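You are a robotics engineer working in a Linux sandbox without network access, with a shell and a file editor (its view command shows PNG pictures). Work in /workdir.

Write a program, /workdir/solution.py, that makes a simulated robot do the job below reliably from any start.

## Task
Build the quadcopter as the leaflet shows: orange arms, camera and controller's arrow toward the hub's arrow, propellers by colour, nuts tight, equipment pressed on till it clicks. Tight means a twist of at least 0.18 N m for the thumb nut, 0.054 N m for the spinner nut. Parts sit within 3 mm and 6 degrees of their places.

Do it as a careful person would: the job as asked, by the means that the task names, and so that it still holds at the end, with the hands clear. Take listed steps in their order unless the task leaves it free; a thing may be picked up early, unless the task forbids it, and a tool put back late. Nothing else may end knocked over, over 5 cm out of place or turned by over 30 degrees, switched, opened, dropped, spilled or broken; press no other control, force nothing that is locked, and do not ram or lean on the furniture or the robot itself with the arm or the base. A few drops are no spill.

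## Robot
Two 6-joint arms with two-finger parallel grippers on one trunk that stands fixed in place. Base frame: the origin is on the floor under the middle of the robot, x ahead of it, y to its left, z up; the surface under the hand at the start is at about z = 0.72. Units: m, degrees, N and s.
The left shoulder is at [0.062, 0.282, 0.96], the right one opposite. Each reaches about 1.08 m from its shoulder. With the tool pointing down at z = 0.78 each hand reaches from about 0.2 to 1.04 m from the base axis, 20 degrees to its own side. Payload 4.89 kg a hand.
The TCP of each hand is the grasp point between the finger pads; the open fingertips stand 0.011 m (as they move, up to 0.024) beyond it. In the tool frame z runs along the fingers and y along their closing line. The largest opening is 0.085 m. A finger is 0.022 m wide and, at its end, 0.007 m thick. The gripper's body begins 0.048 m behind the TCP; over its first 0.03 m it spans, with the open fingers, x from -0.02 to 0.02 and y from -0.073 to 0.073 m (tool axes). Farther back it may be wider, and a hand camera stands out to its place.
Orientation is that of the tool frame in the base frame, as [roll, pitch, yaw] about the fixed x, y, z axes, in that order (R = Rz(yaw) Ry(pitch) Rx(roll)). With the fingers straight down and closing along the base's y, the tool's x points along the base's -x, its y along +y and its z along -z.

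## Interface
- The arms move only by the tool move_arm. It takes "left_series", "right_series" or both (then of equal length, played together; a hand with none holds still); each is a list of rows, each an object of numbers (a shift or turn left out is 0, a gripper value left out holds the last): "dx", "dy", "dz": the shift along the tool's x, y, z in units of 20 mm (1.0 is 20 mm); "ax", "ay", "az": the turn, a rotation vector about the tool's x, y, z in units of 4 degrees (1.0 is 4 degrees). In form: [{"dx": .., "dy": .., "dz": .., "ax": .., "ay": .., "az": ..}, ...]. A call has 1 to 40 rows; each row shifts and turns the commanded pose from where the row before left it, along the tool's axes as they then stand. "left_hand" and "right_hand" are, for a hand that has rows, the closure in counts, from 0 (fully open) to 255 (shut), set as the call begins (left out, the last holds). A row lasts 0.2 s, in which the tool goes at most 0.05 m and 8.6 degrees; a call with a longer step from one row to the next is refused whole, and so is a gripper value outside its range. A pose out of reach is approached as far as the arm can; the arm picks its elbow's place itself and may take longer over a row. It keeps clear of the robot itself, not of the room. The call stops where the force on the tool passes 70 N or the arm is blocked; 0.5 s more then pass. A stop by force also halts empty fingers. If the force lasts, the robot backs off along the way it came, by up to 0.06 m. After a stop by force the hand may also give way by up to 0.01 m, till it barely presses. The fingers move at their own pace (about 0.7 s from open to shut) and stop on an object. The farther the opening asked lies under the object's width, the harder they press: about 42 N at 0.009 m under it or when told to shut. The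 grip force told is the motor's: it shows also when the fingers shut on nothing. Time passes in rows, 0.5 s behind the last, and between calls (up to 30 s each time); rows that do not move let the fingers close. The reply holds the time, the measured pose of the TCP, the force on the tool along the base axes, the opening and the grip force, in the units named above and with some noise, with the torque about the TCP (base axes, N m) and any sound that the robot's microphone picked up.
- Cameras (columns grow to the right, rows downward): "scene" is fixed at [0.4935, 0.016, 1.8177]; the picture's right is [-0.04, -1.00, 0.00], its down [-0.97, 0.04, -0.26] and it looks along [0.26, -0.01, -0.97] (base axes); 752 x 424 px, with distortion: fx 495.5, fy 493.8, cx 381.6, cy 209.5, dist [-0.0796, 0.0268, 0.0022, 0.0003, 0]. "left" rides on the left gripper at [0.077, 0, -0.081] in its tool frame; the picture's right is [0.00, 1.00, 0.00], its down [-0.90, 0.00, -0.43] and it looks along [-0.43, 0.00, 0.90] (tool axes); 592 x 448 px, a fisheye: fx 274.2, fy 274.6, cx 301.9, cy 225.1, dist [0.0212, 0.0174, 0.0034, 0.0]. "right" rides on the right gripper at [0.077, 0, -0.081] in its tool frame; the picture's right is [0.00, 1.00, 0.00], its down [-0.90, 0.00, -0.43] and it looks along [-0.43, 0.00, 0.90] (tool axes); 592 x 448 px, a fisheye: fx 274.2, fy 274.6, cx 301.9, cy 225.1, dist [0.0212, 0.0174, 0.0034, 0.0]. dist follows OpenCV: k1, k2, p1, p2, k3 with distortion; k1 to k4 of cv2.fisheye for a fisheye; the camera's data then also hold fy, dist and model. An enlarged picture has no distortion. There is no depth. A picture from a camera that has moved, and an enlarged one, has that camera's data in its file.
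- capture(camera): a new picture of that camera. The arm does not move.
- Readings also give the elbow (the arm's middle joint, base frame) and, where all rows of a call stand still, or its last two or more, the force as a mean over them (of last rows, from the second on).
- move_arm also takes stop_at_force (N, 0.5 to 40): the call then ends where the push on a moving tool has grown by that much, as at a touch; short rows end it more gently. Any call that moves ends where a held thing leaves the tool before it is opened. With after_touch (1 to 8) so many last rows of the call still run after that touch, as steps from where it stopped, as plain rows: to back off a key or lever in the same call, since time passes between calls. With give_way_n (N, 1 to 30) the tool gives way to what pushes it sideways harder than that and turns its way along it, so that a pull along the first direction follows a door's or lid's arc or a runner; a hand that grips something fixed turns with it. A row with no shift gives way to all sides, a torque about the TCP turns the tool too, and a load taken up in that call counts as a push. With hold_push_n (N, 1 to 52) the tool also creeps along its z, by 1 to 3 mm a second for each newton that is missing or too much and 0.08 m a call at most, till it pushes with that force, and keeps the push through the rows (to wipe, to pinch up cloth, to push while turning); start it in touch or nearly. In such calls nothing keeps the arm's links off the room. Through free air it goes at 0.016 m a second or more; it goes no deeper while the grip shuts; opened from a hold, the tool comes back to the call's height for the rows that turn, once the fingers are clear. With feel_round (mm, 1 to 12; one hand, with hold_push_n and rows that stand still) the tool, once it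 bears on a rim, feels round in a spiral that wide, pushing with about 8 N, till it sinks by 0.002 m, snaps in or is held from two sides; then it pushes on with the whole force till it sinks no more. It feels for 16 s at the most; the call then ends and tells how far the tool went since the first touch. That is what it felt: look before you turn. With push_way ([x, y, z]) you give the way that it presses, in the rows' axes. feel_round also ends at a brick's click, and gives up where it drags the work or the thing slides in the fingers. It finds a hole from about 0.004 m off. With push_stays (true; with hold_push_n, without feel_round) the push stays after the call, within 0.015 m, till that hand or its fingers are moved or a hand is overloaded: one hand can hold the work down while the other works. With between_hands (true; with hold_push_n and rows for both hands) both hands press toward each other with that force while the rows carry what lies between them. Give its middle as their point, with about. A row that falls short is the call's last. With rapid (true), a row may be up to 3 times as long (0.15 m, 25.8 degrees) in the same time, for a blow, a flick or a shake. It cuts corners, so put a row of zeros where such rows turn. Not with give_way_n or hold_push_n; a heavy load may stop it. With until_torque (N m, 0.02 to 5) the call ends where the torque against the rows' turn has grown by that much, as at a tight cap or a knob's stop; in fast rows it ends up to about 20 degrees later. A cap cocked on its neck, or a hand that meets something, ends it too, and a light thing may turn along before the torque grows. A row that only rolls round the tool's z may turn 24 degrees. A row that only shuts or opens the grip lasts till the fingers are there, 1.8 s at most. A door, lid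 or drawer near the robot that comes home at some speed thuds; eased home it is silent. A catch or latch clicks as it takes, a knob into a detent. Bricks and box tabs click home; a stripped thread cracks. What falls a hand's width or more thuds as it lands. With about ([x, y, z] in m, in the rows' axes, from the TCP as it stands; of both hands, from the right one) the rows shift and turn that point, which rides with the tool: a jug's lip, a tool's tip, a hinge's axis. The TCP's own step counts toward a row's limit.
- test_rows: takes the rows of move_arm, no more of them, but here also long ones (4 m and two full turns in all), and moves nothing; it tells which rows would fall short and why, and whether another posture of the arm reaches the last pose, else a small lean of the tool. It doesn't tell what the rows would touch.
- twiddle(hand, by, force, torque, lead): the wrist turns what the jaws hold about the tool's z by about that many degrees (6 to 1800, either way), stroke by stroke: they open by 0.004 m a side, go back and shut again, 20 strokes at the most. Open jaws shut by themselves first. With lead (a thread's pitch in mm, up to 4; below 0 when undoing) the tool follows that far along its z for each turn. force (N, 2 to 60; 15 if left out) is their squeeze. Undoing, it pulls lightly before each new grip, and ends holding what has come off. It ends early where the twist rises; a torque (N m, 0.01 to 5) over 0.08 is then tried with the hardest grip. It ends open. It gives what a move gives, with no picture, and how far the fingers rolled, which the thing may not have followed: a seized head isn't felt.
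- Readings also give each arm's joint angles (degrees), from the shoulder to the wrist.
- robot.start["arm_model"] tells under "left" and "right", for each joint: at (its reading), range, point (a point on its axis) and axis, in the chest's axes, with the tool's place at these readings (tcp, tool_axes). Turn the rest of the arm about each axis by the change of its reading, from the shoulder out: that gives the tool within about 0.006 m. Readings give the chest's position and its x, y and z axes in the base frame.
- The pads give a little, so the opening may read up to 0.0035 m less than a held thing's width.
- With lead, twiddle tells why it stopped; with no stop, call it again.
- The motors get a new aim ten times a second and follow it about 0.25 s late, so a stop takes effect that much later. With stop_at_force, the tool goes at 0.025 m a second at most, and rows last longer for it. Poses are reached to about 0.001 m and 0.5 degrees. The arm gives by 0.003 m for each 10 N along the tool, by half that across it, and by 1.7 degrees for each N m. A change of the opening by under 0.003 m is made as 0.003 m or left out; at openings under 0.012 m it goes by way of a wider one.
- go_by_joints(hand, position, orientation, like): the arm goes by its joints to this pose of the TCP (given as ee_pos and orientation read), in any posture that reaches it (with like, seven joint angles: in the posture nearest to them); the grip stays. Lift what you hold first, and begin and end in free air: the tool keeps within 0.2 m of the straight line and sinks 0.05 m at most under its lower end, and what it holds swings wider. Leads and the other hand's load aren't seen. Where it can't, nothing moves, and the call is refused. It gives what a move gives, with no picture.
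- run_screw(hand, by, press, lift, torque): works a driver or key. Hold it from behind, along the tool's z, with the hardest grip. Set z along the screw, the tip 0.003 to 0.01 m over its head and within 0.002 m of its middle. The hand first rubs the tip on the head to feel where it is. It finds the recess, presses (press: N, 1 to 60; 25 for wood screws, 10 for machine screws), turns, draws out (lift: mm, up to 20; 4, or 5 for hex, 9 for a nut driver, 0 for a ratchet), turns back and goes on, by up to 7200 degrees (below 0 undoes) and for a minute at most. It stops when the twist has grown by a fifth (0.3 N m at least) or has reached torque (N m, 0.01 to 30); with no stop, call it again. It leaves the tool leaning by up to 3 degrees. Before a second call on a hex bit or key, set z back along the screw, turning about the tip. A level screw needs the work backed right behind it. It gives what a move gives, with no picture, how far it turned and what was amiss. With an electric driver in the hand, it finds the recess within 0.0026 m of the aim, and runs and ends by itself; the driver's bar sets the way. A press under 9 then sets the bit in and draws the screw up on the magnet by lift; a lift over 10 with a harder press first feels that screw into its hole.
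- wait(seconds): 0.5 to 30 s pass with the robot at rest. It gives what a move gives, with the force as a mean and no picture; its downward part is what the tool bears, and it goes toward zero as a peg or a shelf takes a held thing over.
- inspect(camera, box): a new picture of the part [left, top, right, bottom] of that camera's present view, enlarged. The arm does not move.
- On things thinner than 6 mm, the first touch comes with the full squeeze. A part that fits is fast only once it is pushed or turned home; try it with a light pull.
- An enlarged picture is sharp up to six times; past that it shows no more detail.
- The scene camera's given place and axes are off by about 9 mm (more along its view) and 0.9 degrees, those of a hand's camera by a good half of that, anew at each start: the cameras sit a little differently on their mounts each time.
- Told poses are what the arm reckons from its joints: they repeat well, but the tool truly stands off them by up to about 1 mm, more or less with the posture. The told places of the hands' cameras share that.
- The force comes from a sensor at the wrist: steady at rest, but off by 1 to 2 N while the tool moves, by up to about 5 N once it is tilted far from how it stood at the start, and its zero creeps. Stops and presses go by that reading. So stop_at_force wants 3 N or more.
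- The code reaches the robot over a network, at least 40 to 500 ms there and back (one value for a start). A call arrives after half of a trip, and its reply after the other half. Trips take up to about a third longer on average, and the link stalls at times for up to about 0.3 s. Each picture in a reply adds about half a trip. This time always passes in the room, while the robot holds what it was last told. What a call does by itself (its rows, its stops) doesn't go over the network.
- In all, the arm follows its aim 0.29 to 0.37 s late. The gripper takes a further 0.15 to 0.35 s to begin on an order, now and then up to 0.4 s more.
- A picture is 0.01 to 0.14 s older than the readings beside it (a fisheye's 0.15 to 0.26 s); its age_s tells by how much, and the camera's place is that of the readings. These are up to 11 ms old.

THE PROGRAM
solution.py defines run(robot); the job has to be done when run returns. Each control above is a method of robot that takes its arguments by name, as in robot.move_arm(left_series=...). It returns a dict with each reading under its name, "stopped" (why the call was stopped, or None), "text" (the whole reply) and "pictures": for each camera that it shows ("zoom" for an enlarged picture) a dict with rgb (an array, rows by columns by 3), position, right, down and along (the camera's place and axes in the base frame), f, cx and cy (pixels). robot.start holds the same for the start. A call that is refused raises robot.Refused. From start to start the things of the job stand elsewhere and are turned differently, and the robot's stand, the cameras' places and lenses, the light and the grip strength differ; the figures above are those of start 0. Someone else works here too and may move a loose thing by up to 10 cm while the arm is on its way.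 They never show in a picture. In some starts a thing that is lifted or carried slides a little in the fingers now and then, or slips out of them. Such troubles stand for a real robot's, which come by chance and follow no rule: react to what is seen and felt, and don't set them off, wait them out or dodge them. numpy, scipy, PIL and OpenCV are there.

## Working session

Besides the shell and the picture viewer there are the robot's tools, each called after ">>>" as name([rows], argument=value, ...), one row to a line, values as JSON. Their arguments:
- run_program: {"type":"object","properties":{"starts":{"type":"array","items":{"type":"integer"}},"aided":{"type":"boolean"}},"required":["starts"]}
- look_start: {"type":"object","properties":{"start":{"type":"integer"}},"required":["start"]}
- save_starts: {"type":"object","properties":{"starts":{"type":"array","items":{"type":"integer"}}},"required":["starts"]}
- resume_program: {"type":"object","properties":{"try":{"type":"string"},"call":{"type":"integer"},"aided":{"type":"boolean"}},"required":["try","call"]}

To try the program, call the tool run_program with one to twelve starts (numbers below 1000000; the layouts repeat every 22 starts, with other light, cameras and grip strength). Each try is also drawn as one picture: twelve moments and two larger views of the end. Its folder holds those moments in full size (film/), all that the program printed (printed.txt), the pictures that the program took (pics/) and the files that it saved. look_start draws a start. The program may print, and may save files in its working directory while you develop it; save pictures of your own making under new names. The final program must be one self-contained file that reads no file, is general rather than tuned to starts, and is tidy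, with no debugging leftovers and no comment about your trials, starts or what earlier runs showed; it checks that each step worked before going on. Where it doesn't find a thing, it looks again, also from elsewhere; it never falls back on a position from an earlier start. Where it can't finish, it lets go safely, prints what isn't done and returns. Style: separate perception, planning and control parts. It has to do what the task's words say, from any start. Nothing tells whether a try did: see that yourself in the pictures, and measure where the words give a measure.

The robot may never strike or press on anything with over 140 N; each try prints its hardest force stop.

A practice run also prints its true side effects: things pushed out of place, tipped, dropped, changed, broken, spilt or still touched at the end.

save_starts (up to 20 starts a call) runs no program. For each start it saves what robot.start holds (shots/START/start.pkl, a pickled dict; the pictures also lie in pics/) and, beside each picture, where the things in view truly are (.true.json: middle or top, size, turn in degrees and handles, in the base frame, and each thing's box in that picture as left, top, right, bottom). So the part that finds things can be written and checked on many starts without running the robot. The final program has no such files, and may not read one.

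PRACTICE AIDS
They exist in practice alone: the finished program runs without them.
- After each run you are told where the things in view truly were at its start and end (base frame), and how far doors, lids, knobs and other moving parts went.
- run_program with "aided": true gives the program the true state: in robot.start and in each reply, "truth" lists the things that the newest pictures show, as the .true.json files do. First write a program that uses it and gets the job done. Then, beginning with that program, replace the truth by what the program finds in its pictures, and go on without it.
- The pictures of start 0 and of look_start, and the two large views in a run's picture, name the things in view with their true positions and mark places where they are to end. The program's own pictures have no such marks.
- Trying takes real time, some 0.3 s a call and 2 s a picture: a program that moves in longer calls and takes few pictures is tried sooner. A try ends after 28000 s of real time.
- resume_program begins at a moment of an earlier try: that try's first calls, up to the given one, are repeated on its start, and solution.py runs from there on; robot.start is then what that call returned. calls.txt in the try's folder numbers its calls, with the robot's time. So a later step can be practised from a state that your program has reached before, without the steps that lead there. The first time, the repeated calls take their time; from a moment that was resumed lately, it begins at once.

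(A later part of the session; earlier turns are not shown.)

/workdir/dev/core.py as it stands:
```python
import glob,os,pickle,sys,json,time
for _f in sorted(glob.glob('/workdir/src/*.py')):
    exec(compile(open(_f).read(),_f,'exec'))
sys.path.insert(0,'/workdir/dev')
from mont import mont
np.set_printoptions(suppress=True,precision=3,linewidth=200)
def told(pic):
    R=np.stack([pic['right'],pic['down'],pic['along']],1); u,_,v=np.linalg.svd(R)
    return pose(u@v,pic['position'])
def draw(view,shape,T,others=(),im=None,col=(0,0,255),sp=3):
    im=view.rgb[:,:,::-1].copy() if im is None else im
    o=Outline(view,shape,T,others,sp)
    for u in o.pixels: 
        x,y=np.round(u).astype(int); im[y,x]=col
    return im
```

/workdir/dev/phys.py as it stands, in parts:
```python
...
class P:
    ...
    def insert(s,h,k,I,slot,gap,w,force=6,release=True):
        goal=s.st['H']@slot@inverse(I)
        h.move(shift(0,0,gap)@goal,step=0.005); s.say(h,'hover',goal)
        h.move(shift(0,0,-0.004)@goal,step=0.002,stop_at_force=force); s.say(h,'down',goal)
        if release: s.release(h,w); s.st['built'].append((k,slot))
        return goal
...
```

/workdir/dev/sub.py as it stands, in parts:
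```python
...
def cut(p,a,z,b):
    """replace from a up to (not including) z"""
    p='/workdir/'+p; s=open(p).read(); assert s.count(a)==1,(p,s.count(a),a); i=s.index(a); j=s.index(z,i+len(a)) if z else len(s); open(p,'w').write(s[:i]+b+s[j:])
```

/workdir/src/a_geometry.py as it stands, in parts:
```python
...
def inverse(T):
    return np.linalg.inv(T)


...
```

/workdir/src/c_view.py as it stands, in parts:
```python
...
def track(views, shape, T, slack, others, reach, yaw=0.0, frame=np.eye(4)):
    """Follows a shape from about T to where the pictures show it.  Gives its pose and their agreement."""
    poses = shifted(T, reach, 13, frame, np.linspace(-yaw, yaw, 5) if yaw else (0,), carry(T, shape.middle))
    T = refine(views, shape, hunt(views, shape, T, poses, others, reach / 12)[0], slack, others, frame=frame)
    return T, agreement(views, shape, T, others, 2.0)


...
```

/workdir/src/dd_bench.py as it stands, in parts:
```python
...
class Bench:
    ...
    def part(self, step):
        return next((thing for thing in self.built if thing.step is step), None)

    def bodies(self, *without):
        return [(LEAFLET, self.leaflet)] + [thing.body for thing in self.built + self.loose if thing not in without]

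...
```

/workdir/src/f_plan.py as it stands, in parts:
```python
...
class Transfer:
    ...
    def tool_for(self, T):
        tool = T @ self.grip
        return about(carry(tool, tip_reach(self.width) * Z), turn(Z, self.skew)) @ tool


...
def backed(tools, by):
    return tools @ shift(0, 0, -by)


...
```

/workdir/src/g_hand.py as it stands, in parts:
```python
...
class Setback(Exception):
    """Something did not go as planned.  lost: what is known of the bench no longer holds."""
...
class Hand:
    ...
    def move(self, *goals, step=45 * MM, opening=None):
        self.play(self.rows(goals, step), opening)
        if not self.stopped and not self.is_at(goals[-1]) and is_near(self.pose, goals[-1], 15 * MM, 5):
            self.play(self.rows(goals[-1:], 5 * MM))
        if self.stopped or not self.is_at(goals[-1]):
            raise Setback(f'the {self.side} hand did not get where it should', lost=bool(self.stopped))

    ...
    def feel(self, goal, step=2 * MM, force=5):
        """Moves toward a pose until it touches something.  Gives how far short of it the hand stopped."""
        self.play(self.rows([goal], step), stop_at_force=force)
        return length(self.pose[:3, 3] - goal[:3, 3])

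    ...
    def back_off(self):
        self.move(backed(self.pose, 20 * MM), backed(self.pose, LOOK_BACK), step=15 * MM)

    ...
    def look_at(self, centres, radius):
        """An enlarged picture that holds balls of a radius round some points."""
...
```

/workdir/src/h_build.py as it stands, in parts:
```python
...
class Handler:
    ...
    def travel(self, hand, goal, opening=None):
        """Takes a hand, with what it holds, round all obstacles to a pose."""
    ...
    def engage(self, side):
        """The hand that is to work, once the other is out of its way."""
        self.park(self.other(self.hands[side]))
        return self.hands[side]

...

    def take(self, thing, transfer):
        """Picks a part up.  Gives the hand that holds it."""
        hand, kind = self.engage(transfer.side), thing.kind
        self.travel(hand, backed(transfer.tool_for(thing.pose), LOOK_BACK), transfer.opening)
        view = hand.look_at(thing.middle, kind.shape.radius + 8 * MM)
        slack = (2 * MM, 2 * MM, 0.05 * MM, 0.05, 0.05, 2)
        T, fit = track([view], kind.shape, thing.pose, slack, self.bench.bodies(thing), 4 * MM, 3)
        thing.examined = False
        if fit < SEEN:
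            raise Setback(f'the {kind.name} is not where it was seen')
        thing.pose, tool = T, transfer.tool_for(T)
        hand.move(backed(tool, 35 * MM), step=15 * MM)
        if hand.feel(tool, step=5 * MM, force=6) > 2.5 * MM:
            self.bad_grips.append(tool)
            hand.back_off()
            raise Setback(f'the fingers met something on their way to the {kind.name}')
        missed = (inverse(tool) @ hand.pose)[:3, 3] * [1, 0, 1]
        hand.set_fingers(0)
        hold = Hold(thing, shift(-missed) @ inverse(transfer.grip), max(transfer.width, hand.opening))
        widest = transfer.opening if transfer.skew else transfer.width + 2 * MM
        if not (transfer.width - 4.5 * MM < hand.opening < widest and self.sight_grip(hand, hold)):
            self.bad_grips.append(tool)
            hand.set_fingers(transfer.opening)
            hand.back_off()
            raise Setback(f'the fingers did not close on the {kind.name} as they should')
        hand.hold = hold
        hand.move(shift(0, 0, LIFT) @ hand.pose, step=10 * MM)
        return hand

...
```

```bash
cd /workdir; cat dev/harness.py; cat dev/t4.py
```

```text
"""dev wrapper: logs to log.txt, dumps overlays to dump/, saves state per step, resumes"""
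import core
from core import *
import traceback
NAMES={'hub':'quadcopter hub','orange arm':'motor arm','black arm':'motor arm','top deck':'top deck','green propeller':'small propeller','white propeller':'small propeller','thumb nut':'thumb nut','controller':'flight controller','battery':'small battery','camera':'nose camera','canopy':'snap canopy','mast':'compass mast','spinner nut':'spinner nut'}
KN={s.kind.name:s.kind for s in STEPS}; BY={id(k.shape):k for k in KN.values()}
class G: quiet=False; t=0; truth=[]; n=0; calls=0; robot=None; last={}; keep=False
def log(*a):
    with open('log.txt','a') as f: print('%4d %4.0f'%(G.calls,G.t),*a,file=f)
def f1(v,k=1): return '['+' '.join('%.1f'%(x*k) for x in v)+']'
class Spy:
    def __init__(s,r): s.r=r; s.start=r.start; s.Refused=r.Refused
    def __getattr__(s,name):
        def call(**k):
            rep=getattr(s.r,name)(**k); G.t=rep.get('time',G.t); G.calls=getattr(s.r,'_n',G.calls+2)-1
            if rep.get('pictures'): G.truth=rep.get('truth') or []; G.last=next(iter(rep['pictures'].values()))
            snd=[l for l in rep['text'].split('\n') if l.startswith('heard')]
            if snd: log('   ',name,snd)
            if rep['stopped'] and 'changed by as much' not in rep['stopped']: log('   STOPPED',name,rep['stopped'][:200])
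            return rep
        return call
def vs_truth(kind,T):
    if kind is None: return ''
    m=carry(T,kind.shape.middle); tr=[t for t in G.truth if t['name']==NAMES[kind.name]]
    if not tr: return 'tr -'
    t=min(tr,key=lambda t:length(m-t['centre'])); dy=wrap(bearing(T[:3,0])-t['yaw']+(0 if 'arm' in t['name'] or 'prop' in t['name'] else 90),360/kind.fold) if kind.fold else 0
    return 'tr %s y%.0f t%.0f/%d'%(f1(m-t['centre'],1000),dy,tilt_of(T),t['tilt'])
def dump(tag,views,shape,T,others):
    os.makedirs('dump',exist_ok=True); G.n+=1
    for k,v in enumerate(views): cv2.imwrite(f'dump/{G.n:03d}{"abcdef"[k]}_{tag}.jpg',draw(v,shape,T,others),[cv2.IMWRITE_JPEG_QUALITY,88])
    return G.n
def keep(name,obj):
    os.makedirs('keep',exist_ok=True); pickle.dump(obj,open(f'keep/{name}.pkl','wb'))
def slim(v): return dict(rgb=cv2.imencode('.png',v.rgb)[1],f=v.f,centre=v.centre,fisheye=v.fisheye,tool=v.tool,camera=v.camera,opening=G.opening)
def wrap_fn(name):
    def deco(w): f=getattr(core,name); setattr(core,name,lambda *a,**k: w(f,*a,**k))
    return deco
def wrap_m(cls,name):
    def deco(w): f=getattr(cls,name); setattr(cls,name,lambda *a,**k: w(f,*a,**k))
    return deco
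@wrap_fn('track')
def _(f,views,shape,T,slack,others,*a,**k):
    P,q=f(views,shape,T,slack,others,*a,**k)
    if G.quiet: return P,q
    who=sys._getframe(2).f_code.co_name; kind=BY.get(id(shape)); name=(kind.name if kind else 'build').replace(' ','')
    F=np.eye(3); d=(carry(P,shape.middle)-carry(T,shape.middle))@F; r=rotation_vector(P@inverse(T))@F
    log('  ',who,name,'#%d'%dump(who+'_'+name,views,shape,P,others),'q%.2f'%q,f1(d,1000),f1(r),vs_truth(kind,P)); return P,q
@wrap_fn('track_held')
def _(f,view,shape,T,pads,others):
    G.quiet=True; P,q=f(view,shape,T,pads,others); G.quiet=False; kind=BY[id(shape)]; S=inverse(pads)@P@inverse(T)@pads
    log('   held','#%d'%dump('held_'+kind.name.replace(' ',''),[view],shape,P,others),'q%.2f'%q,f1(S[:3,3],1000),f1(rotation_vector(S)),vs_truth(kind,P),'SLID' if S[2,3]>1.2*MM else ''); return P,q
@wrap_fn('locate')
def _(f,views,kind,near,reach,known):
    t=time.process_time(); P,q=f(views,kind,near,reach,known); n=dump('loc_'+kind.name.replace(' ',''),views,kind.shape,P,known)
    keep(f'loc{n:03d}',dict(views=[slim(v) for v in views],kind=kind.name,near=near,reach=reach,P=P,truth=G.truth,others=[(BY[id(s)].name,Q) for s,Q in known if id(s) in BY]))
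    log('   locate',kind.name,'#%d'%n,'q%.2f'%q,'at',f1(P[:3,3],1000),vs_truth(kind,P),'cpu%.0f'%(time.process_time()-t)); return P,q
@wrap_fn('plan_steadying')
def _(f,deck,on_nut,*a):
    t=time.process_time(); p=f(deck,on_nut,*a); log('   steady',p and (f1(p[0][:3,3],1000),'lean %.0f'%angle_between((deck@p[0])[:3,2],-Z),'roll %.0f'%rotation_vector(inverse(on_nut)@p[1])[2]),'cpu%.1f'%(time.process_time()-t)); return p
@wrap_fn('identify')
def _(f,views,kind,T,others):
    t=time.process_time(); P,q=f(views,kind,T,others); n=dump('id_'+kind.name.replace(' ',''),views,kind.shape,P,others)
    keep(f'id{n:03d}',dict(views=[slim(v) for v in views],kind=kind.name,T=T,P=P,truth=G.truth,others=[(BY[id(s)].name,Q) for s,Q in others if id(s) in BY]))
    log('   identify',kind.name,'#%d'%n,'q%.2f'%q.min(),'at',f1(P[:3,3],1000),'moved',f1(carry(P,kind.shape.middle)-carry(T,kind.shape.middle),1000),vs_truth(kind,P),'cpu%.0f'%(time.process_time()-t)); return P,q
@wrap_fn('fit_mount')
def _(f,views,shape,T):
    M,P,q=f(views,shape,T); E=inverse(CAMERA_MOUNT)@M; log('   mount',len(views),f1(E[:3,3],1000),f1(rotation_vector(E)),'q%.2f'%q,vs_truth(HUB,P)); return M,P,q
@wrap_m(Bench,'take_stock')
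def _(f,s,views):
    t=time.process_time(); ok=f(s,views); miss=[k.name for k in KN.values() if sum(x.kind is k for x in s.loose+s.built)<sum(x.kind is k for x in STEPS)]
    log('   stock',ok,'missing',miss,'cpu%.0f'%(time.process_time()-t)); G.n+=1; keep(f'stock{G.n:03d}',dict(views=[slim(v) for v in views],built=[(x.kind.name,x.pose) for x in s.built],loose=[(x.kind.name,x.pose) for x in s.loose])); return ok
@wrap_m(Hand,'view')
def _(f,s,reply): G.opening=s.opening; return f(s,reply)
@wrap_m(Hand,'lower')
def _(f,s,goal):
    e=(s.pose[:3,3]-goal[:3,3]); h=f(s,goal); log('   lower from',f1(e,1000),'to',f1(s.pose[:3,3]-goal[:3,3],1000),'touch' if s.stopped else 'NO TOUCH','F',f1(s.force)); return h
@wrap_m(Hand,'press')
def _(f,s,limit):
    z=s.pose[2,3]; c=f(s,limit); log('   press',limit,c,'sank %.1f'%((z-s.pose[2,3])*1000),'F',f1(s.force)); return c
@wrap_m(Hand,'twiddle')
def _(f,s,*a):
    p=s.pose; d=f(s,*a); log('   twiddle',a[0],d,f1(s.pose[:3,3]-p[:3,3],1000),'F',f1(s.force),'T',f1(s.torque,1000)); return d
@wrap_m(Hand,'set_fingers')
def _(f,s,o):
    f(s,o)
    if o==0: log('   shut %.1f'%(s.opening*1000),'F',f1(s.force))
@wrap_m(Handler,'take')
def _(f,s,thing,tr):
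    tool=tr.tool_for(thing.pose); log('  TAKE',thing.kind.name,tr.side,f1(carry(tr.grip,tip_reach(tr.width)*Z),1000),'lean %.0f/%.0f'%(angle_between(tool[:3,2],-Z),angle_between((tr.goal@tr.grip)[:3,2],-Z)),'skew',tr.skew,'open %.0f'%(tr.opening*1000),'to',f1(tr.goal[:3,3],1000),'t%.0f'%tilt_of(tr.goal))
    h=f(s,thing,tr); return h
@wrap_m(Setback,'__init__')
def _(f,s,what,lost=False): log('SETBACK',what,lost); f(s,what,lost)
def frame_truth(b):
    H=b.bench.built[0].pose; out=[]
    for t in G.truth:
        if t['name'] in('quadcopter hub','top deck','motor arm') and length(np.array(t['centre'][:2])-H[:2,3])<.1: out.append('%s%.0f'%(t['name'][-4:].strip()[0],wrap(t['yaw']-bearing(b.site[:3,0])+(45 if 'arm' in t['name'] else 0),90)))
    return ' '.join(out)
def save(b,k):
    B=b.bench; th=lambda L:[(t.kind.name,t.pose,None if t.step is None else STEPS.index(t.step),t.examined,t.astray) for t in L]
    keep(f'state{k:02d}',dict(table=np.packbits(B.table),leaflet=B.leaflet,left=np.float16(B.leftovers),built=th(B.built),loose=th(B.loose),site=b.site,mounts={s:h.mount for s,h in b.hands.items()},call=G.calls))
def restore(b,path):
    d=pickle.load(open(path,'rb')); B=b.bench; th=lambda L:[Thing(KN[n],T,None if k is None else STEPS[k],*e) for n,T,k,*e in L]
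    B.table=np.unpackbits(d['table']).reshape(CELLS)>0; B.leaflet,B.leftovers,B.built,B.loose,b.site=d['leaflet'],np.float32(d['left']),th(d['built']),th(d['loose']),d['site']
    for s,h in b.hands.items(): h.mount=d['mounts'][s]
class Done(Exception): pass
def go(robot,state=None,until=99,only=None):
    if state:
        s=int(state.split('_start')[1].split('/')[0]); base=pickle.load(open('/workdir/runs/'+state.split('/')[0]+'/keep/start.pkl','rb'))
        robot.start={**base,**{k:v for k,v in robot.move_arm(left_series=[{}]).items() if k!='pictures'}}
    keep('start',robot.start); G.truth=robot.start.get('truth') or []
    @wrap_m(Builder,'__init__')
    def _(f,s,r):
        f(s,r); G.b=s
        if state: restore(s,'/workdir/runs/%s/keep/state%02d.pkl'%(state.split('/')[0],int(state.split('/')[1]))); s.lost=False
    @wrap_m(Builder,'do')
    def _(f,s,step):
        k=STEPS.index(step)
        if k<len(s.bench.built) and s.bench.built[k].examined: return
        if k>=until: raise Done
        log('STEP',k,step.kind.name,'cpu %.0f'%time.process_time()); f(s,step); save(s,k); log('DONE',k,frame_truth(s))
    try:
        if only: only(Builder(Spy(robot)))
        else: core.run(Spy(robot))
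    except Done: pass
    except Exception: log(traceback.format_exc()); raise
    import resource; log('END cpu %.0f mem %d MB'%(time.process_time(),resource.getrusage(0).ru_maxrss//1024))
"""offline control-flow test: fake robot, perception stubbed"""
import core
from off import *
F=pickle.load(open('/workdir/dev/found16.pkl','rb')); KN={s.kind.name:s.kind for s in STEPS}
def ev(T): return '(%.2f %.2f t%.0f)'%(T[0,3],T[1,3],tilt_of(T))
class Fake:
    class Refused(Exception): pass
    def __init__(s,start): s.start=start; s.d={k:v for k,v in start.items() if k!='pictures'}; s.t=0; s.turned=0; s.w=0
    def rep(s,text='',stopped=None): return dict(s.d,text=text,stopped=stopped)
    def move_arm(s,**k):
        for side in SIDES:
            rows=k.get(side+'_series')
            if not rows: continue
            assert len(rows)<=40; h=s.b.hands[side]; T=h.pose
            for r in rows:
                v=np.array([r.get(n,0) for n in ('dx','dy','dz','ax','ay','az')]); assert length(v[:3])*.02<=.05 and length(v[3:])*4<=8.6
                T=T@pose(Rotation.from_rotvec(v[3:]*4,degrees=True).as_matrix(),v[:3]*.02); s.t+=.2
            s.t+=.8; s.d[side+'_ee_pos']=T[:3,3]; s.d[side+'_orientation']=Rotation.from_matrix(T[:3,:3]).as_euler('xyz',degrees=True); s.d[side+'_joint angles']=np.insert(h.linkage.solve(T)[0][0],2,0)
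            if side+'_hand' in k: s.d[side+'_width']=WIDEST*(1-k[side+'_hand']/255) if k[side+'_hand']<255 else s.w
        return s.rep('heard: snap')
    def twiddle(s,**k):
        s.turned+=k['by']; s.t+=50
        if s.turned>2100: s.turned=0; return s.rep('fingers rolled: 700','rose to the torque asked for')
        return s.rep('fingers rolled: 720')
core.track=lambda v,s,T,*a,**k:(T,.6); core.track_held=lambda v,s,T,*a:(T,.6); core.hunt=lambda v,s,T,*a:(T,.6)
Hand.look_at=lambda *a:None
def study(B,views,thing):
    if thing.kind is DECK and thing.pose[2,3]>0.7205: thing.pose=shift(*thing.pose[:2,3],0.732 if thing.pose[0,3]<1.065 else 0.724)@turn(Z,bearing(thing.pose[:3,0]))
    thing.pose=shift(0,0,max(TABLE-carry(thing.pose,thing.kind.shape.points)[:,2].min(),0))@thing.pose; B.learn(thing,thing.pose,False)
Bench.study=study
ps=core.plan_steadying
def ps2(*a):
    p=ps(*a)
    if p is None and sys._getframe(1).f_code.co_name=='deck_held': print('   NO HELPER')
    return p
core.plan_steadying=ps2
class Mock(Builder):
    def survey(s): raise SystemExit
    def take(s,thing,tr):
        s.r.w=tr.width; tool=tr.tool_for(thing.pose); s.cur='%s%s %s l%.0f%s'%(thing.kind.name,ev(thing.pose),tr.side[0],angle_between(tool[:3,2],-Z),' skew%d'%tr.skew if tr.skew else '')+(' tight' if tr.opening<tr.width+0.009 else ''); s.n+=1
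        if V and (tr.skew or 'tight' in s.cur or tr.goal[2,3]<.74): print('  ',s.cur,'->',ev(tr.goal))
        return super().take(thing,tr)
V='-v' in sys.argv
if __name__=='__main__':
  for st in [int(a) for a in sys.argv[1:] if a!='-v']:
    D=load(st); r=Fake(D['start']); b=r.b=Mock(r); b.r=r; b.n=0; f=F[st]; b.lost=False
    B=b.bench
    for h in b.hands.values(): b.park(h)
    B.table,B.leaflet,B.leftovers=f['table'],f['leaflet'],f['left']; B.loose=[Thing(KN[n],T) for n,T in f['things']]; t0=time.time()
    try:
        for step in STEPS:
            if not b.persist(functools.partial(b.do,step),'  step %d'%step.number,3): break
        b.persist(b.finish,'fin',2)
    except SystemExit: pass
    print(st,'site',b.site[:2,3],round(bearing(b.site[:3,0])),'built',len(B.built),'takes',b.n,'cpu %.0f sim %.0f'%(time.time()-t0,r.t),flush=True)
```

```bash
cd /workdir; for s in 12 13 18; do echo == $s; awk '/STEP 6/,/DONE 6/' runs/020_start$s/log.txt | cut -c1-230 | head -50; done; grep -h "STOPPED twiddle" runs/0*/log.txt | cut -c11- | sed 's/[0-9.]\+/N/g' | sort | uniq -c
```

```text
== 12
 209  530 STEP 6 thumb nut cpu 73
 213  538    identify thumb nut #59 q0.62 at [878.5 57.6 720.0] moved [-0.4 0.7 0.0] tr [0.5 -0.4 0.4] y0 t0/0 cpu1
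 213  538   TAKE thumb nut left [0.0 0.0 5.0] lean 0/0 skew 0 open 42 to [591.3 -0.4 753.3] t0
 215  546    take thumbnut #60 q0.56 [0.5 0.0 -0.0] [0.0 -0.0 1.4] tr [1.0 -0.4 0.4] y0 t0/0
 218  554    shut 24.0 F [-0.4 0.3 0.8]
 219  554    sight_grip thumbnut #61 q0.55 [-0.0 0.1 -0.1] [-0.2 -0.7 2.0] tr [1.1 -0.3 0.5] y0 t1/0
 222  560    held #62 q0.74 [-0.1 -0.0 0.1] [-0.0 -0.0 -4.0] tr [0.8 -0.2 -0.3] y0 t0/1 
 222  560    sight_anchors topdeck #63 q0.67 [-0.2 -0.0 -0.0] [-0.0 0.0 0.1] tr [0.2 -0.4 0.2] y-0 t0/0
 224  562    held #64 q0.69 [-0.1 0.0 0.1] [-0.0 0.1 -4.0] tr [1.5 -0.0 -0.7] y0 t0/1 
 224  562    sight_anchors topdeck #65 q0.60 [0.1 0.2 -0.0] [-0.0 0.0 -0.0] tr [0.2 -0.2 0.1] y-0 t0/0
 226  567    lower from [-0.2 0.2 15.9] to [-0.6 0.7 5.3] touch F [0.2 1.0 1.4]
 226  567    steady ('[-90.9 0.0 13.9]', 'lean 45', 'roll 0') cpu0.8
 229  577    sight_anchors topdeck #66 q0.57 [-1.4 0.9 0.1] [-0.1 -0.0 0.0] tr [-0.2 -0.3 0.2] y-0 t0/0
 232  584    shut 48.1 F [0.2 -0.9 -0.3]
 233  638    twiddle 720 720.0 [-0.5 0.4 -2.8] F [0.0 1.0 -0.5] T [-150.0 0.0 0.0]
 235  694    twiddle 720 720.0 [-0.6 0.7 -1.8] F [0.1 1.0 0.0] T [-150.0 20.0 10.0]
 237  749    twiddle 720 720.0 [-0.9 0.6 -2.5] F [-0.2 0.8 0.0] T [-120.0 -20.0 0.0]
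 239  767    STOPPED twiddle the twist at the wrist rose to the torque asked for
 239  767    twiddle 720 48.0 [-1.1 1.1 0.1] F [0.0 1.0 -0.4] T [-160.0 0.0 10.0]
 246  785    sight_anchors topdeck #67 q0.65 [1.2 -0.3 -0.3] [-0.0 0.1 0.0] tr [0.0 -0.6 -0.1] y-0 t0/0
 246  785    sits thumbnut #68 q0.64 [0.2 0.3 -0.2] [-0.0 -0.0 2.6] tr [0.2 -0.3 0.2] y0 t0/0
 246  785 DONE 6 h0 a0 a0 a-1 a0 d0
== 13
 229  528 STEP 6 thumb nut cpu 75
 233  537    identify thumb nut #58 q0.61 at [890.7 -106.3 720.0] moved [-0.1 0.1 0.0] tr [-0.3 -0.3 0.4] y0 t0/0 cpu1
 233  537   TAKE thumb nut right [0.0 0.0 5.0] lean 0/0 skew 0 open 42 to [550.4 -160.2 753.1] t0
 236  549    take thumbnut #59 q0.55 [0.5 0.9 0.0] [0.0 -0.0 0.1] tr [0.3 0.6 0.4] y0 t0/0
 239  556    shut 25.6 F [-0.7 0.0 1.1]
 240  556    sight_grip thumbnut #60 q0.48 [0.4 0.2 0.2] [0.2 -0.5 2.0] tr [0.5 0.6 -0.3] y0 t1/0
 243  562    held #61 q0.65 [-0.0 -0.1 -0.0] [0.1 -0.3 -0.1] tr [0.7 0.5 0.6] y0 t1/1 
 243  562    sight_anchors topdeck #62 q0.68 [0.2 0.4 0.8] [0.0 -0.0 0.1] tr [-0.1 0.5 0.7] y0 t0/0
 245  565    held #63 q0.61 [0.1 0.0 -0.0] [0.1 -0.0 -2.1] tr [0.8 0.6 0.4] y0 t0/1 
 245  565    sight_anchors topdeck #64 q0.60 [0.4 -0.3 -0.2] [-0.0 0.1 0.0] tr [0.3 0.2 0.5] y0 t0/0
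 247  569    lower from [0.5 0.6 15.9] to [-0.3 0.4 5.6] touch F [-0.4 0.1 0.9]
 247  569    steady ('[90.9 0.0 13.9]', 'lean 45', 'roll -30') cpu0.6
 250  578    sight_anchors topdeck #65 q0.10 [-0.3 -0.0 0.0] [0.0 -0.0 1.4] tr [-3.0 2.1 0.5] y-24 t0/0
 252  582 SETBACK the left hand did not get where it should False
 255  592 STEP 6 thumb nut cpu 79
 259  599    held #66 q0.56 [2.1 0.0 0.0] [0.4 -1.1 -1.9] tr [0.2 0.9 -0.3] y0 t1/0 
 262  609    lower from [-0.0 1.0 9.3] to [0.4 0.2 0.4] touch F [-0.6 -0.6 0.9]
 268  621    identify thumb nut #67 q0.42 at [470.0 49.8 720.0] moved [-0.0 -0.2 0.0] tr [-0.0 0.8 0.4] y0 t0/0 cpu1
 268  621   TAKE thumb nut left [0.0 0.0 5.0] lean 0/0 skew 0 open 42 to [551.1 -160.1 753.6] t0
 271  631    take thumbnut #68 q0.49 [-0.3 -0.3 -0.0] [0.0 0.0 -1.5] tr [-0.3 0.6 0.4] y0 t0/0
 274  638    shut 25.9 F [0.4 0.2 0.0]
 275  638    sight_grip thumbnut #69 q0.44 [0.2 -0.1 -0.2] [-0.3 -0.3 3.8] tr [0.3 0.3 -0.8] y0 t0/0
 278  644    held #70 q0.59 [-0.1 0.0 0.1] [0.0 -0.3 4.0] tr [0.6 -0.8 -0.0] y0 t0/1 
 278  644    sight_anchors topdeck #71 q0.07 [1.6 -7.1 0.0] [0.0 -0.0 -3.3] tr [-1.1 -5.0 0.5] y-40 t0/0
 278  644 SETBACK the build is not where it was True
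 278  644 STEP 6 thumb nut cpu 81
 282  651    held #72 q0.48 [-0.1 -0.0 0.2] [0.1 -0.4 -4.1] tr [0.4 -0.2 -0.2] y0 t0/1 
 285  661    lower from [1.3 0.1 8.7] to [-0.1 -0.1 -0.4] touch F [0.6 0.3 0.9]
 310  697    find_build build #73 q0.12 [-1.6 -0.7 0.0] [-0.0 -0.0 4.6] 
 310  697    stock True missing [] cpu9
 314  716    identify battery #75 q0.15 at [1074.2 -449.8 742.0] moved [14.8 8.8 -0.0] tr [-12.8 15.2 0.0] y0 t180/0 cpu2
 314  716    locate battery #76 q0.67 at [1087.3 -464.9 720.8] tr [0.3 0.1 0.8] y-0 t0/0 cpu2
 318  727    identify thumb nut #77 q0.14 at [1093.3 -478.6 733.1] moved [13.7 5.0 -0.0] tr [367.8 -453.3 7.1] y0 t90/0 cpu1
 318  727    locate thumb nut #78 q0.00 at [1094.4 -447.1 771.5] tr [368.6 -420.0 49.5] y0 t52/0 cpu2
 322  737    identify camera #79 q0.67 at [1028.7 -440.0 720.0] moved [4.3 0.7 -0.0] tr [0.5 0.3 -0.1] y-1 t0/0 cpu5
 322  737   TAKE battery right [0.7 0.0 9.3] lean 45/45 skew 15 open 47 to [530.0 -400.0 720.0] t0
 324  752    take battery #80 q0.67 [-0.2 0.5 -0.0] [-0.0 -0.0 -0.0] tr [0.2 0.6 0.8] y-0 t0/0
 327  759    shut 30.1 F [-0.7 1.8 1.9]
 328  759    sight_grip battery #81 q0.74 [1.8 -1.2 -0.5] [0.3 0.2 0.2] tr [0.4 0.7 0.9] y0 t0/0
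 330  765    STOPPED move_arm stopped in row 18 (right hand): the held thing left the tool; the commanded pose is now the measured one
 330  765 SETBACK the battery slipped out of the fingers True
 330  765 STEP 6 thumb nut cpu 103
 355  803    find_build build #82 q0.59 [-0.0 0.6 -0.2] [-0.0 0.0 -0.0] 
 355  803    stock True missing [] cpu7
 359  819    identify thumb nut #84 q0.49 at [729.4 -29.8 720.0] moved [0.1 -0.1 -0.0] tr [-0.6 0.2 0.4] y0 t0/0 cpu1
 359  819   TAKE thumb nut left [0.0 0.0 5.0] lean 0/0 skew 0 open 42 to [548.3 -162.4 753.2] t0
 361  825    take thumbnut #85 q0.50 [0.4 0.1 -0.0] [0.0 -0.0 -1.2] tr [-0.2 0.3 0.4] y0 t0/0
 364  832    shut 25.9 F [0.2 0.8 0.8]
 365  832    sight_grip thumbnut #86 q0.42 [0.1 -0.0 -0.2] [-0.0 -0.8 0.3] tr [0.1 -0.5 -0.5] y0 t1/1
 368  837    held #87 q0.61 [-0.1 -0.0 0.1] [-0.0 -0.2 -2.0] tr [0.1 -0.6 -0.4] y0 t0/1 
== 18
 285  663 STEP 6 thumb nut cpu 120
 289  670    identify thumb nut #66 q0.36 at [822.3 7.3 720.0] moved [-0.5 1.8 -0.0] tr [-0.7 0.3 0.4] y0 t0/0 cpu1
 289  670   TAKE thumb nut right [0.0 0.0 5.0] lean 0/0 skew 0 open 42 to [571.7 -139.8 753.4] t0
 292  683    take thumbnut #67 q0.56 [0.8 -0.2 0.0] [0.0 -0.0 -3.1] tr [0.1 0.1 0.4] y0 t0/0
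 295  689    shut 26.0 F [-0.3 0.0 2.3]
 296  689    sight_grip thumbnut #68 q0.46 [-0.2 0.1 -0.2] [0.3 -0.4 -2.0] tr [0.1 0.2 -0.4] y0 t1/0
 298  693    STOPPED move_arm stopped in row 4 (right hand): the held thing left the tool; the commanded pose is now the measured one
 298  693 SETBACK the thumb nut slipped out of the fingers True
 298  693 STEP 6 thumb nut cpu 122
 323  728    find_build build #69 q0.52 [-0.1 -0.9 -0.2] [-0.0 -0.0 -0.0] 
 323  728    stock True missing [] cpu8
 327  745    identify thumb nut #71 q0.48 at [822.5 7.1 720.0] moved [0.6 1.1 0.0] tr [-0.5 0.1 0.4] y0 t0/0 cpu1
 327  745   TAKE thumb nut right [0.0 0.0 5.0] lean 0/0 skew 0 open 42 to [571.6 -140.7 753.2] t0
 330  756    take thumbnut #72 q0.56 [0.7 -0.3 -0.0] [0.0 -0.0 2.8] tr [0.2 -0.1 0.4] y0 t0/0
 333  763    shut 23.9 F [-0.3 -0.1 1.1]
 334  763    sight_grip thumbnut #73 q0.54 [0.2 0.2 -0.0] [0.4 -0.7 0.0] tr [0.3 0.3 -0.5] y0 t1/0
 337  769    held #74 q0.70 [-0.1 -0.0 0.1] [-0.0 -0.1 2.0] tr [0.8 0.5 -0.4] y0 t0/1 
 337  769    sight_anchors topdeck #75 q0.65 [0.5 0.5 0.3] [-0.0 -0.0 -0.3] tr [0.0 -0.2 0.4] y0 t0/0
 339  771    held #76 q0.65 [-0.0 0.0 0.1] [0.0 -0.2 2.0] tr [0.2 0.3 0.1] y0 t0/1 
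 339  771    sight_anchors topdeck #77 q0.58 [-0.3 0.1 -0.1] [-0.0 -0.0 -0.1] tr [-0.3 -0.1 0.3] y0 t0/0
 341  775    lower from [-0.2 -0.2 16.4] to [-0.5 -0.3 5.1] touch F [-1.0 -0.5 1.4]
 341  775    steady ('[-90.9 0.0 13.9]', 'lean 45', 'roll -30') cpu0.5
 344  784    sight_anchors topdeck #78 q0.09 [1.5 -0.0 -0.0] [-0.0 0.0 -1.4] tr [5.2 0.9 0.3] y-28 t0/0
 346  788 SETBACK the left hand did not get where it should False
 349  798 STEP 6 thumb nut cpu 133
 353  805    held #79 q0.56 [0.1 0.0 0.0] [0.2 -1.2 -3.9] tr [-0.1 -0.0 -0.7] y0 t1/1 
 356  815    lower from [-0.1 -0.2 10.6] to [0.0 0.3 0.1] touch F [-0.5 -0.1 1.1]
 362  827    identify thumb nut #80 q0.18 at [569.7 69.7 720.0] moved [-0.3 -0.3 0.0] tr [-0.3 -0.3 0.4] y0 t0/0 cpu1
 362  827    locate thumb nut #81 q0.43 at [569.7 69.7 719.8] tr [-0.3 -0.3 0.2] y0 t0/0 cpu2
 362  827   TAKE thumb nut right [0.0 0.0 2.0] lean 0/0 skew 0 open 42 to [560.0 -350.0 720.0] t0
 364  835    take thumbnut #82 q0.56 [0.3 0.2 0.0] [0.0 -0.0 3.0] tr [0.0 -0.1 0.2] y0 t0/0
 367  841    shut 25.1 F [-0.6 -0.4 0.7]
 368  841    sight_grip thumbnut #83 q0.52 [-0.1 0.1 -0.1] [0.2 -0.5 1.9] tr [-0.0 0.2 -0.9] y0 t1/0
 371  848    held #84 q0.56 [-0.1 0.0 0.1] [0.0 -0.4 -0.1] tr [0.9 0.3 -1.0] y0 t1/1 
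 374  854    lower from [0.7 -0.1 10.4] to [-0.6 0.3 -0.5] touch F [-0.4 -0.1 0.8]
 380  866    identify thumb nut #85 q0.64 at [558.6 -349.9 720.0] moved [-1.4 0.1 0.0] tr [-0.4 0.1 0.4] y0 t0/0 cpu1
 380  866   TAKE thumb nut right [0.0 0.0 5.0] lean 0/0 skew 0 open 42 to [571.7 -140.0 753.4] t0
 382  872    take thumbnut #86 q0.52 [0.3 0.3 -0.0] [-0.0 0.0 -3.1] tr [-0.1 0.4 0.4] y0 t0/0
 385  879    shut 23.9 F [-0.7 -0.1 1.8]
 386  879    sight_grip thumbnut #87 q0.56 [0.3 0.1 -0.1] [0.2 -0.6 0.1] tr [0.3 -0.2 -0.6] y0 t1/1
 389  884    held #88 q0.71 [-0.1 -0.0 0.1] [-0.0 0.1 2.0] tr [0.4 0.1 0.1] y0 t0/1 
 389  884    sight_anchors topdeck #89 q0.10 [10.4 4.7 -0.0] [0.0 0.0 5.1] tr [14.1 5.6 0.3] y-22 t0/0
 389  884 SETBACK the build is not where it was True
 389  884 STEP 6 thumb nut cpu 140
 393  892    held #90 q0.56 [-0.0 0.0 0.1] [-0.1 -0.5 -2.1] tr [0.8 0.4 -0.2] y0 t0/1 
 396  901    lower from [1.6 -0.3 10.4] to [0.1 -0.1 0.0] touch F [-0.6 -0.2 1.9]
 421  936    find_build build #91 q0.07 [9.5 -5.6 0.0] [0.0 0.0 4.8] 
 421  936    stock True missing [] cpu18
 425  961    identify thumb nut #93 q0.57 at [569.4 69.6 720.0] moved [-0.7 0.5 0.0] tr [-0.6 0.6 0.4] y0 t0/0 cpu1
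 425  961   TAKE thumb nut left [0.0 0.0 2.0] lean 0/0 skew 0 open 42 to [700.0 40.0 720.0] t0
      1    STOPPED twiddle it turns too hard, or the strokes slip, at about N N m
     26    STOPPED twiddle the twist at the wrist rose to the torque asked for
```

```bash
cd /workdir; cat src/a_geometry.py | head -130; cat src/e_linkage.py; cat src/da_stray.py
```

```text
"""Builds the small quadcopter of the leaflet with two arms.

The file has four parts: the parts' shapes, perception (pictures to poses), planning (grasps,
free places, arm postures) and control (motions and the building steps).  Lengths are in metres
and angles in degrees; only the shapes are written in millimetres.  A pose is a 4 x 4 matrix.
"""
import contextlib
import dataclasses
import functools
import itertools

import cv2
import numpy as np
from scipy import ndimage
from scipy.optimize import least_squares
from scipy.spatial import ConvexHull, cKDTree
from scipy.spatial.distance import cdist
from scipy.spatial.transform import Rotation

MM = 0.001
X, Y, Z = np.eye(3)


# ======================================================================================
# Geometry
# ======================================================================================

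def pose(rotation=np.eye(3), place=(0.0, 0.0, 0.0)):
    T = np.eye(4)
    T[:3, :3], T[:3, 3] = rotation, place
    return T


def shift(*by):
    return pose(place=by[0] if len(by) == 1 else by)


def turn(axis, degrees=1.0):
    return pose(cv2.Rodrigues(np.radians(degrees) * np.asarray(axis, float))[0])


def inverse(T):
    return np.linalg.inv(T)


def carry(T, points):
    return np.asarray(points) @ T[:3, :3].T + T[:3, 3]


def unit(v):
    return v / np.maximum(np.linalg.norm(v, axis=-1, keepdims=True), 1e-12)


def length(v):
    return float(np.linalg.norm(v))


def rotation_vector(T):
    return Rotation.from_matrix(T[:3, :3]).as_rotvec(degrees=True)


def angle_between(a, b):
    return float(np.degrees(np.arccos(np.clip(unit(a) @ unit(b), -1, 1))))


def bearing(v):
    return float(np.degrees(np.arctan2(v[1], v[0])))


def wrap(degrees, period=360.0):
    return (degrees + period / 2) % period - period / 2


def about(point, T):
    """The motion T, with its turn taken about a point."""
    return shift(point) @ T @ shift(-np.asarray(point))


def nudge(step):
    """A small motion from a shift and a rotation vector in radians."""
    return pose(cv2.Rodrigues(np.asarray(step[3:6], float))[0], step[:3])


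def swing(a, b):
    """The least turn that takes direction a to direction b."""
    axis = np.cross(a, b)
    if length(axis) < 1e-9:
        axis = np.cross(a, X if abs(unit(a)[0]) < 0.9 else Y)
    return turn(unit(axis), angle_between(a, b))


def is_near(A, B, distance, degrees):
    return length(A[:3, 3] - B[:3, 3]) < distance and length(rotation_vector(inverse(A) @ B)) < degrees


def between(A, B, share):
    T = A @ turn(rotation_vector(inverse(A) @ B), share)
    T[:3, 3] = A[:3, 3] + share * (B[:3, 3] - A[:3, 3])
    return T


# ======================================================================================
# Shapes: every part is a union of convex, coloured solids
# ======================================================================================

COLOURS = dict(table=(133, 175, 175), dark=(70, 70, 76), black=(25, 25, 28), steel=(175, 178, 182),
               grey=(200, 200, 205), white=(245, 245, 245), orange=(250, 130, 50),
               yellow=(240, 215, 45), brass=(190, 165, 40), red=(215, 45, 45),
               blue=(35, 95, 205), purple=(120, 60, 185), green=(60, 160, 80), wood=(230, 185, 115),
               chrome=(175, 178, 182))
COLOUR = {name: i for i, name in enumerate(COLOURS)}
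MIRRORED = np.array([COLOUR['table'], COLOUR['steel'], COLOUR['white']])


class Solid:
    def __init__(self, points, colour):
        self.points, self.colour = np.asarray(points, float), colour
        hull = ConvexHull(self.points)
        corners = self.points[hull.simplices] - self.points[0]
        self.volume = hull.volume
        self.centroid = self.points[0] + np.average(corners.sum(1) / 4, 0, abs(np.linalg.det(corners)))
        self.planes = hull.equations[np.unique(hull.equations.round(6), axis=0, return_index=True)[1]]
        self.middle = (self.points.min(0) + self.points.max(0)) / 2
        self.radius = np.linalg.norm(self.points - self.middle, axis=1).max()
        facet, corner = np.nonzero(hull.neighbors > np.arange(len(hull.neighbors))[:, None])
        ends = np.stack([hull.simplices[facet, (corner + k) % 3] for k in (1, 2)], 1)
        sides = hull.equations[np.stack([facet, hull.neighbors[facet, corner]], 1), :3]
        bent = (sides[:, 0] * sides[:, 1]).sum(1) < 0.99999
        self.ends, self.sides = ends[bent], sides[bent]



# ======================================================================================
# Planning: arm postures
# ======================================================================================

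DOWN = pose(np.diag([-1.0, 1.0, -1.0]))
SIDES = ('left', 'right')


def spin(vectors, axis, angles):
    """Turns vectors about a unit axis by angles in radians."""
    c, s = np.cos(angles)[..., None], np.sin(angles)[..., None]
    return vectors * c + np.cross(axis, vectors) * s + (vectors * axis).sum(-1, keepdims=True) * axis * (1 - c)


def angle_round(axis, a, b):
    """The turn about a unit axis, in radians, that takes a toward b."""
    flat = (a * b).sum(-1) - (a * axis).sum(-1) * (b * axis).sum(-1)
    return np.arctan2((np.cross(a, b) * axis).sum(-1), flat)


class Linkage:
    """Closed-form joint angles of one arm, in the posture family that it starts in.

    keep_off holds points of the other arm as that waits.
    """

    def __init__(self, start, side):
        model, used = start['arm_model'][side], [0, 1, 3, 4, 5, 6]
        chest = pose(np.array(start['chest axes']).T, start['chest position'])
        self.zero, self.limits = np.array(model['at'])[used], np.array(model['range'])[used]
        self.points = carry(chest, np.array(model['point'])[used])
        self.axes = unit(np.array(model['axis'])[used] @ chest[:3, :3].T)
        self.tool = chest @ pose(np.array(model['tool_axes']).T, model['tcp'])
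        self.wrist = self.points[4] + self.axes[4] * ((self.points[5] - self.points[4]) @ self.axes[4])
        self.keep_off = ()

    def solve(self, tools):
        """For tool poses: joint angles, the spare to the nearest limit in degrees, and points along the links."""
        moves = np.asarray(tools).reshape(-1, 4, 4) @ np.linalg.inv(self.tool)
        R, base, up, n = moves[:, :3, :3], self.points[0], self.axes[0], self.axes[1]
        wrist = R @ self.wrist + moves[:, :3, 3] - base
        ahead = unit(np.cross(n, up) * (np.cross(n, up) @ (self.wrist - base)))
        reach = np.linalg.norm(np.cross(wrist, up), axis=1)
        aside = (self.wrist - base) @ n
        q1 = angle_round(up, n * aside + ahead * np.sqrt(np.maximum(reach ** 2 - aside ** 2, 1e-9))[:, None], wrist)
        wrist, roll = spin(wrist, up, -q1) + base, spin(R @ self.axes[5], up, -q1)
        yaw = unit(np.cross(n, roll)) * np.sign(np.cross(n, self.axes[5]) @ self.axes[4])
        pitch = angle_round(n, self.axes[4], yaw)
        q5 = angle_round(self.axes[4], self.axes[5], spin(roll, n, -pitch))
        mark = spin(spin(spin(R @ self.tool[:3, 0], up, -q1), n, -pitch), self.axes[4], -q5)
        q6 = angle_round(self.axes[5], self.tool[:3, 0], mark)

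        def flat(v):
            return v - (v @ n)[..., None] * n

        upper, fore = flat(self.points[2] - self.points[1]), flat(self.points[3] - self.points[2])
        fourth = wrist - spin(self.wrist - self.points[3], n, pitch)
        span = flat(fourth - self.points[1])
        cosine = ((span ** 2).sum(1) - upper @ upper - fore @ fore) / (2 * length(upper) * length(fore))
        bent = angle_round(n, upper, fore)
        q3 = np.sign(bent) * np.arccos(np.clip(cosine, -1, 1)) - bent
        q2 = angle_round(n, upper + spin(fore, n, q3), span)
        signs = np.sign(self.axes[2:4] @ n)
        q = self.zero + np.degrees(np.stack([q1, q2, q3 * signs[0], (pitch - q2 - q3) * signs[1], q5, q6], 1))
        middle = self.limits.mean(1)
        q = middle + wrap(q - middle)
        spare = np.minimum(q - self.limits[:, 0], self.limits[:, 1] - q) - [0, 0, 18, 0, 0, 0]
        spare[:, 4] = 70 - abs(abs(q[:, 4]) - 90)
        elbow = self.points[1] + spin(self.points[2] - self.points[1], n, q2)
        knee = wrist - spin(self.wrist - self.points[4], n, pitch)
        links = np.stack([elbow, (elbow + fourth) / 2, fourth, knee, wrist], 1)
        return q, spare.min(1), spin(links - base, up, q1[:, None]) + base


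# ======================================================================================
# Perception: a part that has fallen onto the build or against other things
# ======================================================================================

@functools.cache
def skin(kind):
    """Points spread over a part's surface, about its middle, with their normals and tints."""
    shape, draw = kind.shape, np.random.default_rng(0)
    found = []
    for eye in shape.middle + unit(draw.normal(size=(60, 3))):
        rays = unit(draw.uniform(shape.points.min(0), shape.points.max(0), (1500, 3)) - eye)
        far, colour, normal = shape.cast(eye, rays)
        found.append(np.c_[eye - shape.middle + rays * np.minimum(far, 9)[:, None], normal, TINT_OF[colour]][far < 9])
    found = np.vstack(found)
    found = draw.permutation(found[np.unique(np.floor(found[:, :3] / (2 * MM)), axis=0, return_index=True)[1]])[:260]
    return found[:, :3], found[:, 3:6], found[:, 6].astype(int)


class Clue:
    """How much better each tint suits each pixel of a view than what is known to be there."""

    def __init__(self, view, known):
        self.view, grid = view, view.grid[::2, ::2]
        far, colour, _, _ = cast(known + view.blockers, view.origin, view.rays(grid).reshape(-1, 3))
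        tints, expected = np.float32(tints_of(view)[::2, ::2]) / 255, np.eye(len(TINTS), dtype=np.uint8)[TINT_OF[colour]]
        expected = ndimage.maximum_filter(expected.reshape(tints.shape), (3, 3, 1))
        glare = view.rgb[::2, ::2].min(2) > 205
        self.gains = (tints - np.maximum((tints * expected).max(2), 0.3 * glare)[..., None]) * view.inside(grid)[..., None]
        self.far = far.reshape(grid.shape[:2])

    def gain(self, points, tints):
        """What is gained by taking points to have some tints; nothing where they are hidden."""
        pixels = np.clip(np.int32(self.view.project(points) / 2 + 0.5), 0, np.subtract(self.far.shape[::-1], 1))
        rows, columns = pixels[..., 1], pixels[..., 0]
        shown = np.linalg.norm(points - self.view.origin, axis=-1) < self.far[rows, columns] + MM
        return self.gains[rows, columns, tints] * shown

    def weigh(self, kind, turns, middles):
        """The gain of taking a part to lie in each of many ways; about 1 where it explains all that it covers."""
        points, normals, tints = skin(kind)
        facing = np.maximum((unit(self.view.origin - middles)[:, None] @ turns)[:, 0] @ normals.T, 0)
        return 4 * (self.gain(points @ turns.transpose(0, 2, 1) + middles[:, None], tints) * facing).mean(1)


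def likeliest_spot(clues, kind, near, reach):
    """The point near a place that the clues most agree to have one of a kind's main tints."""
    tints = skin(kind)[2]
    spots = np.mgrid[-reach:reach:3 * MM, -reach:reach:3 * MM, 3 * MM:90 * MM:3 * MM].T + [*near[:2], TABLE]
    votes = [sum(clue.gain(spots, tint) for clue in clues) for tint in set(tints) if np.mean(tints == tint) > 0.2]
    return spots.reshape(-1, 3)[ndimage.uniform_filter(np.max(votes, 0), 3).argmax()]


def locate(views, kind, near, reach, known):
    """The pose of a part that lies in any way within reach of a place, and how well it fits.

    Random poses are bred: in each round the best child of each family has children of its own.
    """
    shape, points, draw, family = kind.shape, skin(kind)[0], np.random.default_rng(0), 24
    clues, tints = [Clue(view, known) for view in views], [tints_of(view) for view in views]
    turns = Rotation.random(96 * family, random_state=0).as_matrix()
    middles = likeliest_spot(clues, kind, near, reach) - (turns @ draw.choice(points, len(turns))[..., None])[..., 0]
    for kept, spread in zip(np.geomspace(96, 6, 22), np.geomspace(1.2, 0.05, 22)):
        middles[:, 2] = np.maximum(middles[:, 2], TABLE - (turns[:, 2] @ points.T).min(1))
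        scores = np.mean([clue.weigh(kind, turns, middles) for clue in clues], 0)
        best = np.arange(0, len(scores), family) + scores.reshape(-1, family).argmax(1)
        parents = best[np.argsort(-scores[best])][:round(kept)].repeat(family)
        steps = spread * draw.normal(size=(len(parents), 6)) * draw.uniform(0.2, 1, (len(parents), 6))
        steps[::family] = 0
        turns = Rotation.from_rotvec(0.5 * steps[:, 3:]).as_matrix() @ turns[parents]
        middles = middles[parents] + (4 * MM + shape.radius / 8) * steps[:, :3]
    poses = [pose(R, middle) @ shift(-shape.middle) for R, middle in zip(turns[::family], middles[::family])]
    poses += [poses[0] @ about(shape.centroid, turn(axis, 180)) for axis in (X, Y, Z, unit(X + Y), unit(X - Y))]
    poses = [refine(views, shape, T, (3 * MM,) * 3 + (8,) * 3, known, (12, 6, 3)) for T in poses]
    fits = [likeness(views, tints, shape, T, known).mean() * (1 if tilt_of(T) < 120 else 0.85) for T in poses]
    return poses[np.argmax(fits)], max(fits) if scores.max() > 0.12 else 0.0
```

```bash
cd /workdir; cat dev/sub.py; cat > /tmp/e1.py <<'EOF'
import sys; sys.path.insert(0,'dev')
from sub import *
p='src/h_build.py'
cut(p,'    def take(self, thing, transfer):',"        missed = (inverse(tool)",'''    def reach_for(self, thing, transfer):
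        """Brings a hand's open fingers round a part.  Gives the hand, and the pose that it was to reach."""
        hand, kind = self.engage(transfer.side), thing.kind
        self.travel(hand, backed(transfer.tool_for(thing.pose), LOOK_BACK), transfer.opening)
        view = hand.look_at(thing.middle, kind.shape.radius + 8 * MM)
        slack = (2 * MM, 2 * MM, 0.05 * MM, 0.05, 0.05, 2)
        T, fit = track([view], kind.shape, thing.pose, slack, self.bench.bodies(thing), 4 * MM, 3)
        thing.examined = False
        if fit < SEEN:
            raise Setback(f'the {kind.name} is not where it was seen')
        thing.pose, tool = T, transfer.tool_for(T)
        hand.move(backed(tool, 35 * MM), step=15 * MM)
        if hand.feel(tool, step=5 * MM, force=6) > 2.5 * MM:
            self.bad_grips.append(tool)
            hand.back_off()
            raise Setback(f'the fingers met something on their way to the {kind.name}')
        return hand, tool

    def take(self, thing, transfer):
        """Picks a part up.  Gives the hand that holds it."""
        hand, tool = self.reach_for(thing, transfer)
''')
EOF
sed -n 1,20p dev/sub.py >/dev/null
```

```text
def sub(p,a,b):
    p='/workdir/'+p; s=open(p).read(); assert s.count(a)==1,(p,s.count(a),a); open(p,'w').write(s.replace(a,b))
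def cut(p,a,z,b):
    """replace from a up to (not including) z"""
    p='/workdir/'+p; s=open(p).read(); assert s.count(a)==1,(p,s.count(a),a); i=s.index(a); j=s.index(z,i+len(a)) if z else len(s); open(p,'w').write(s[:i]+b+s[j:])
```

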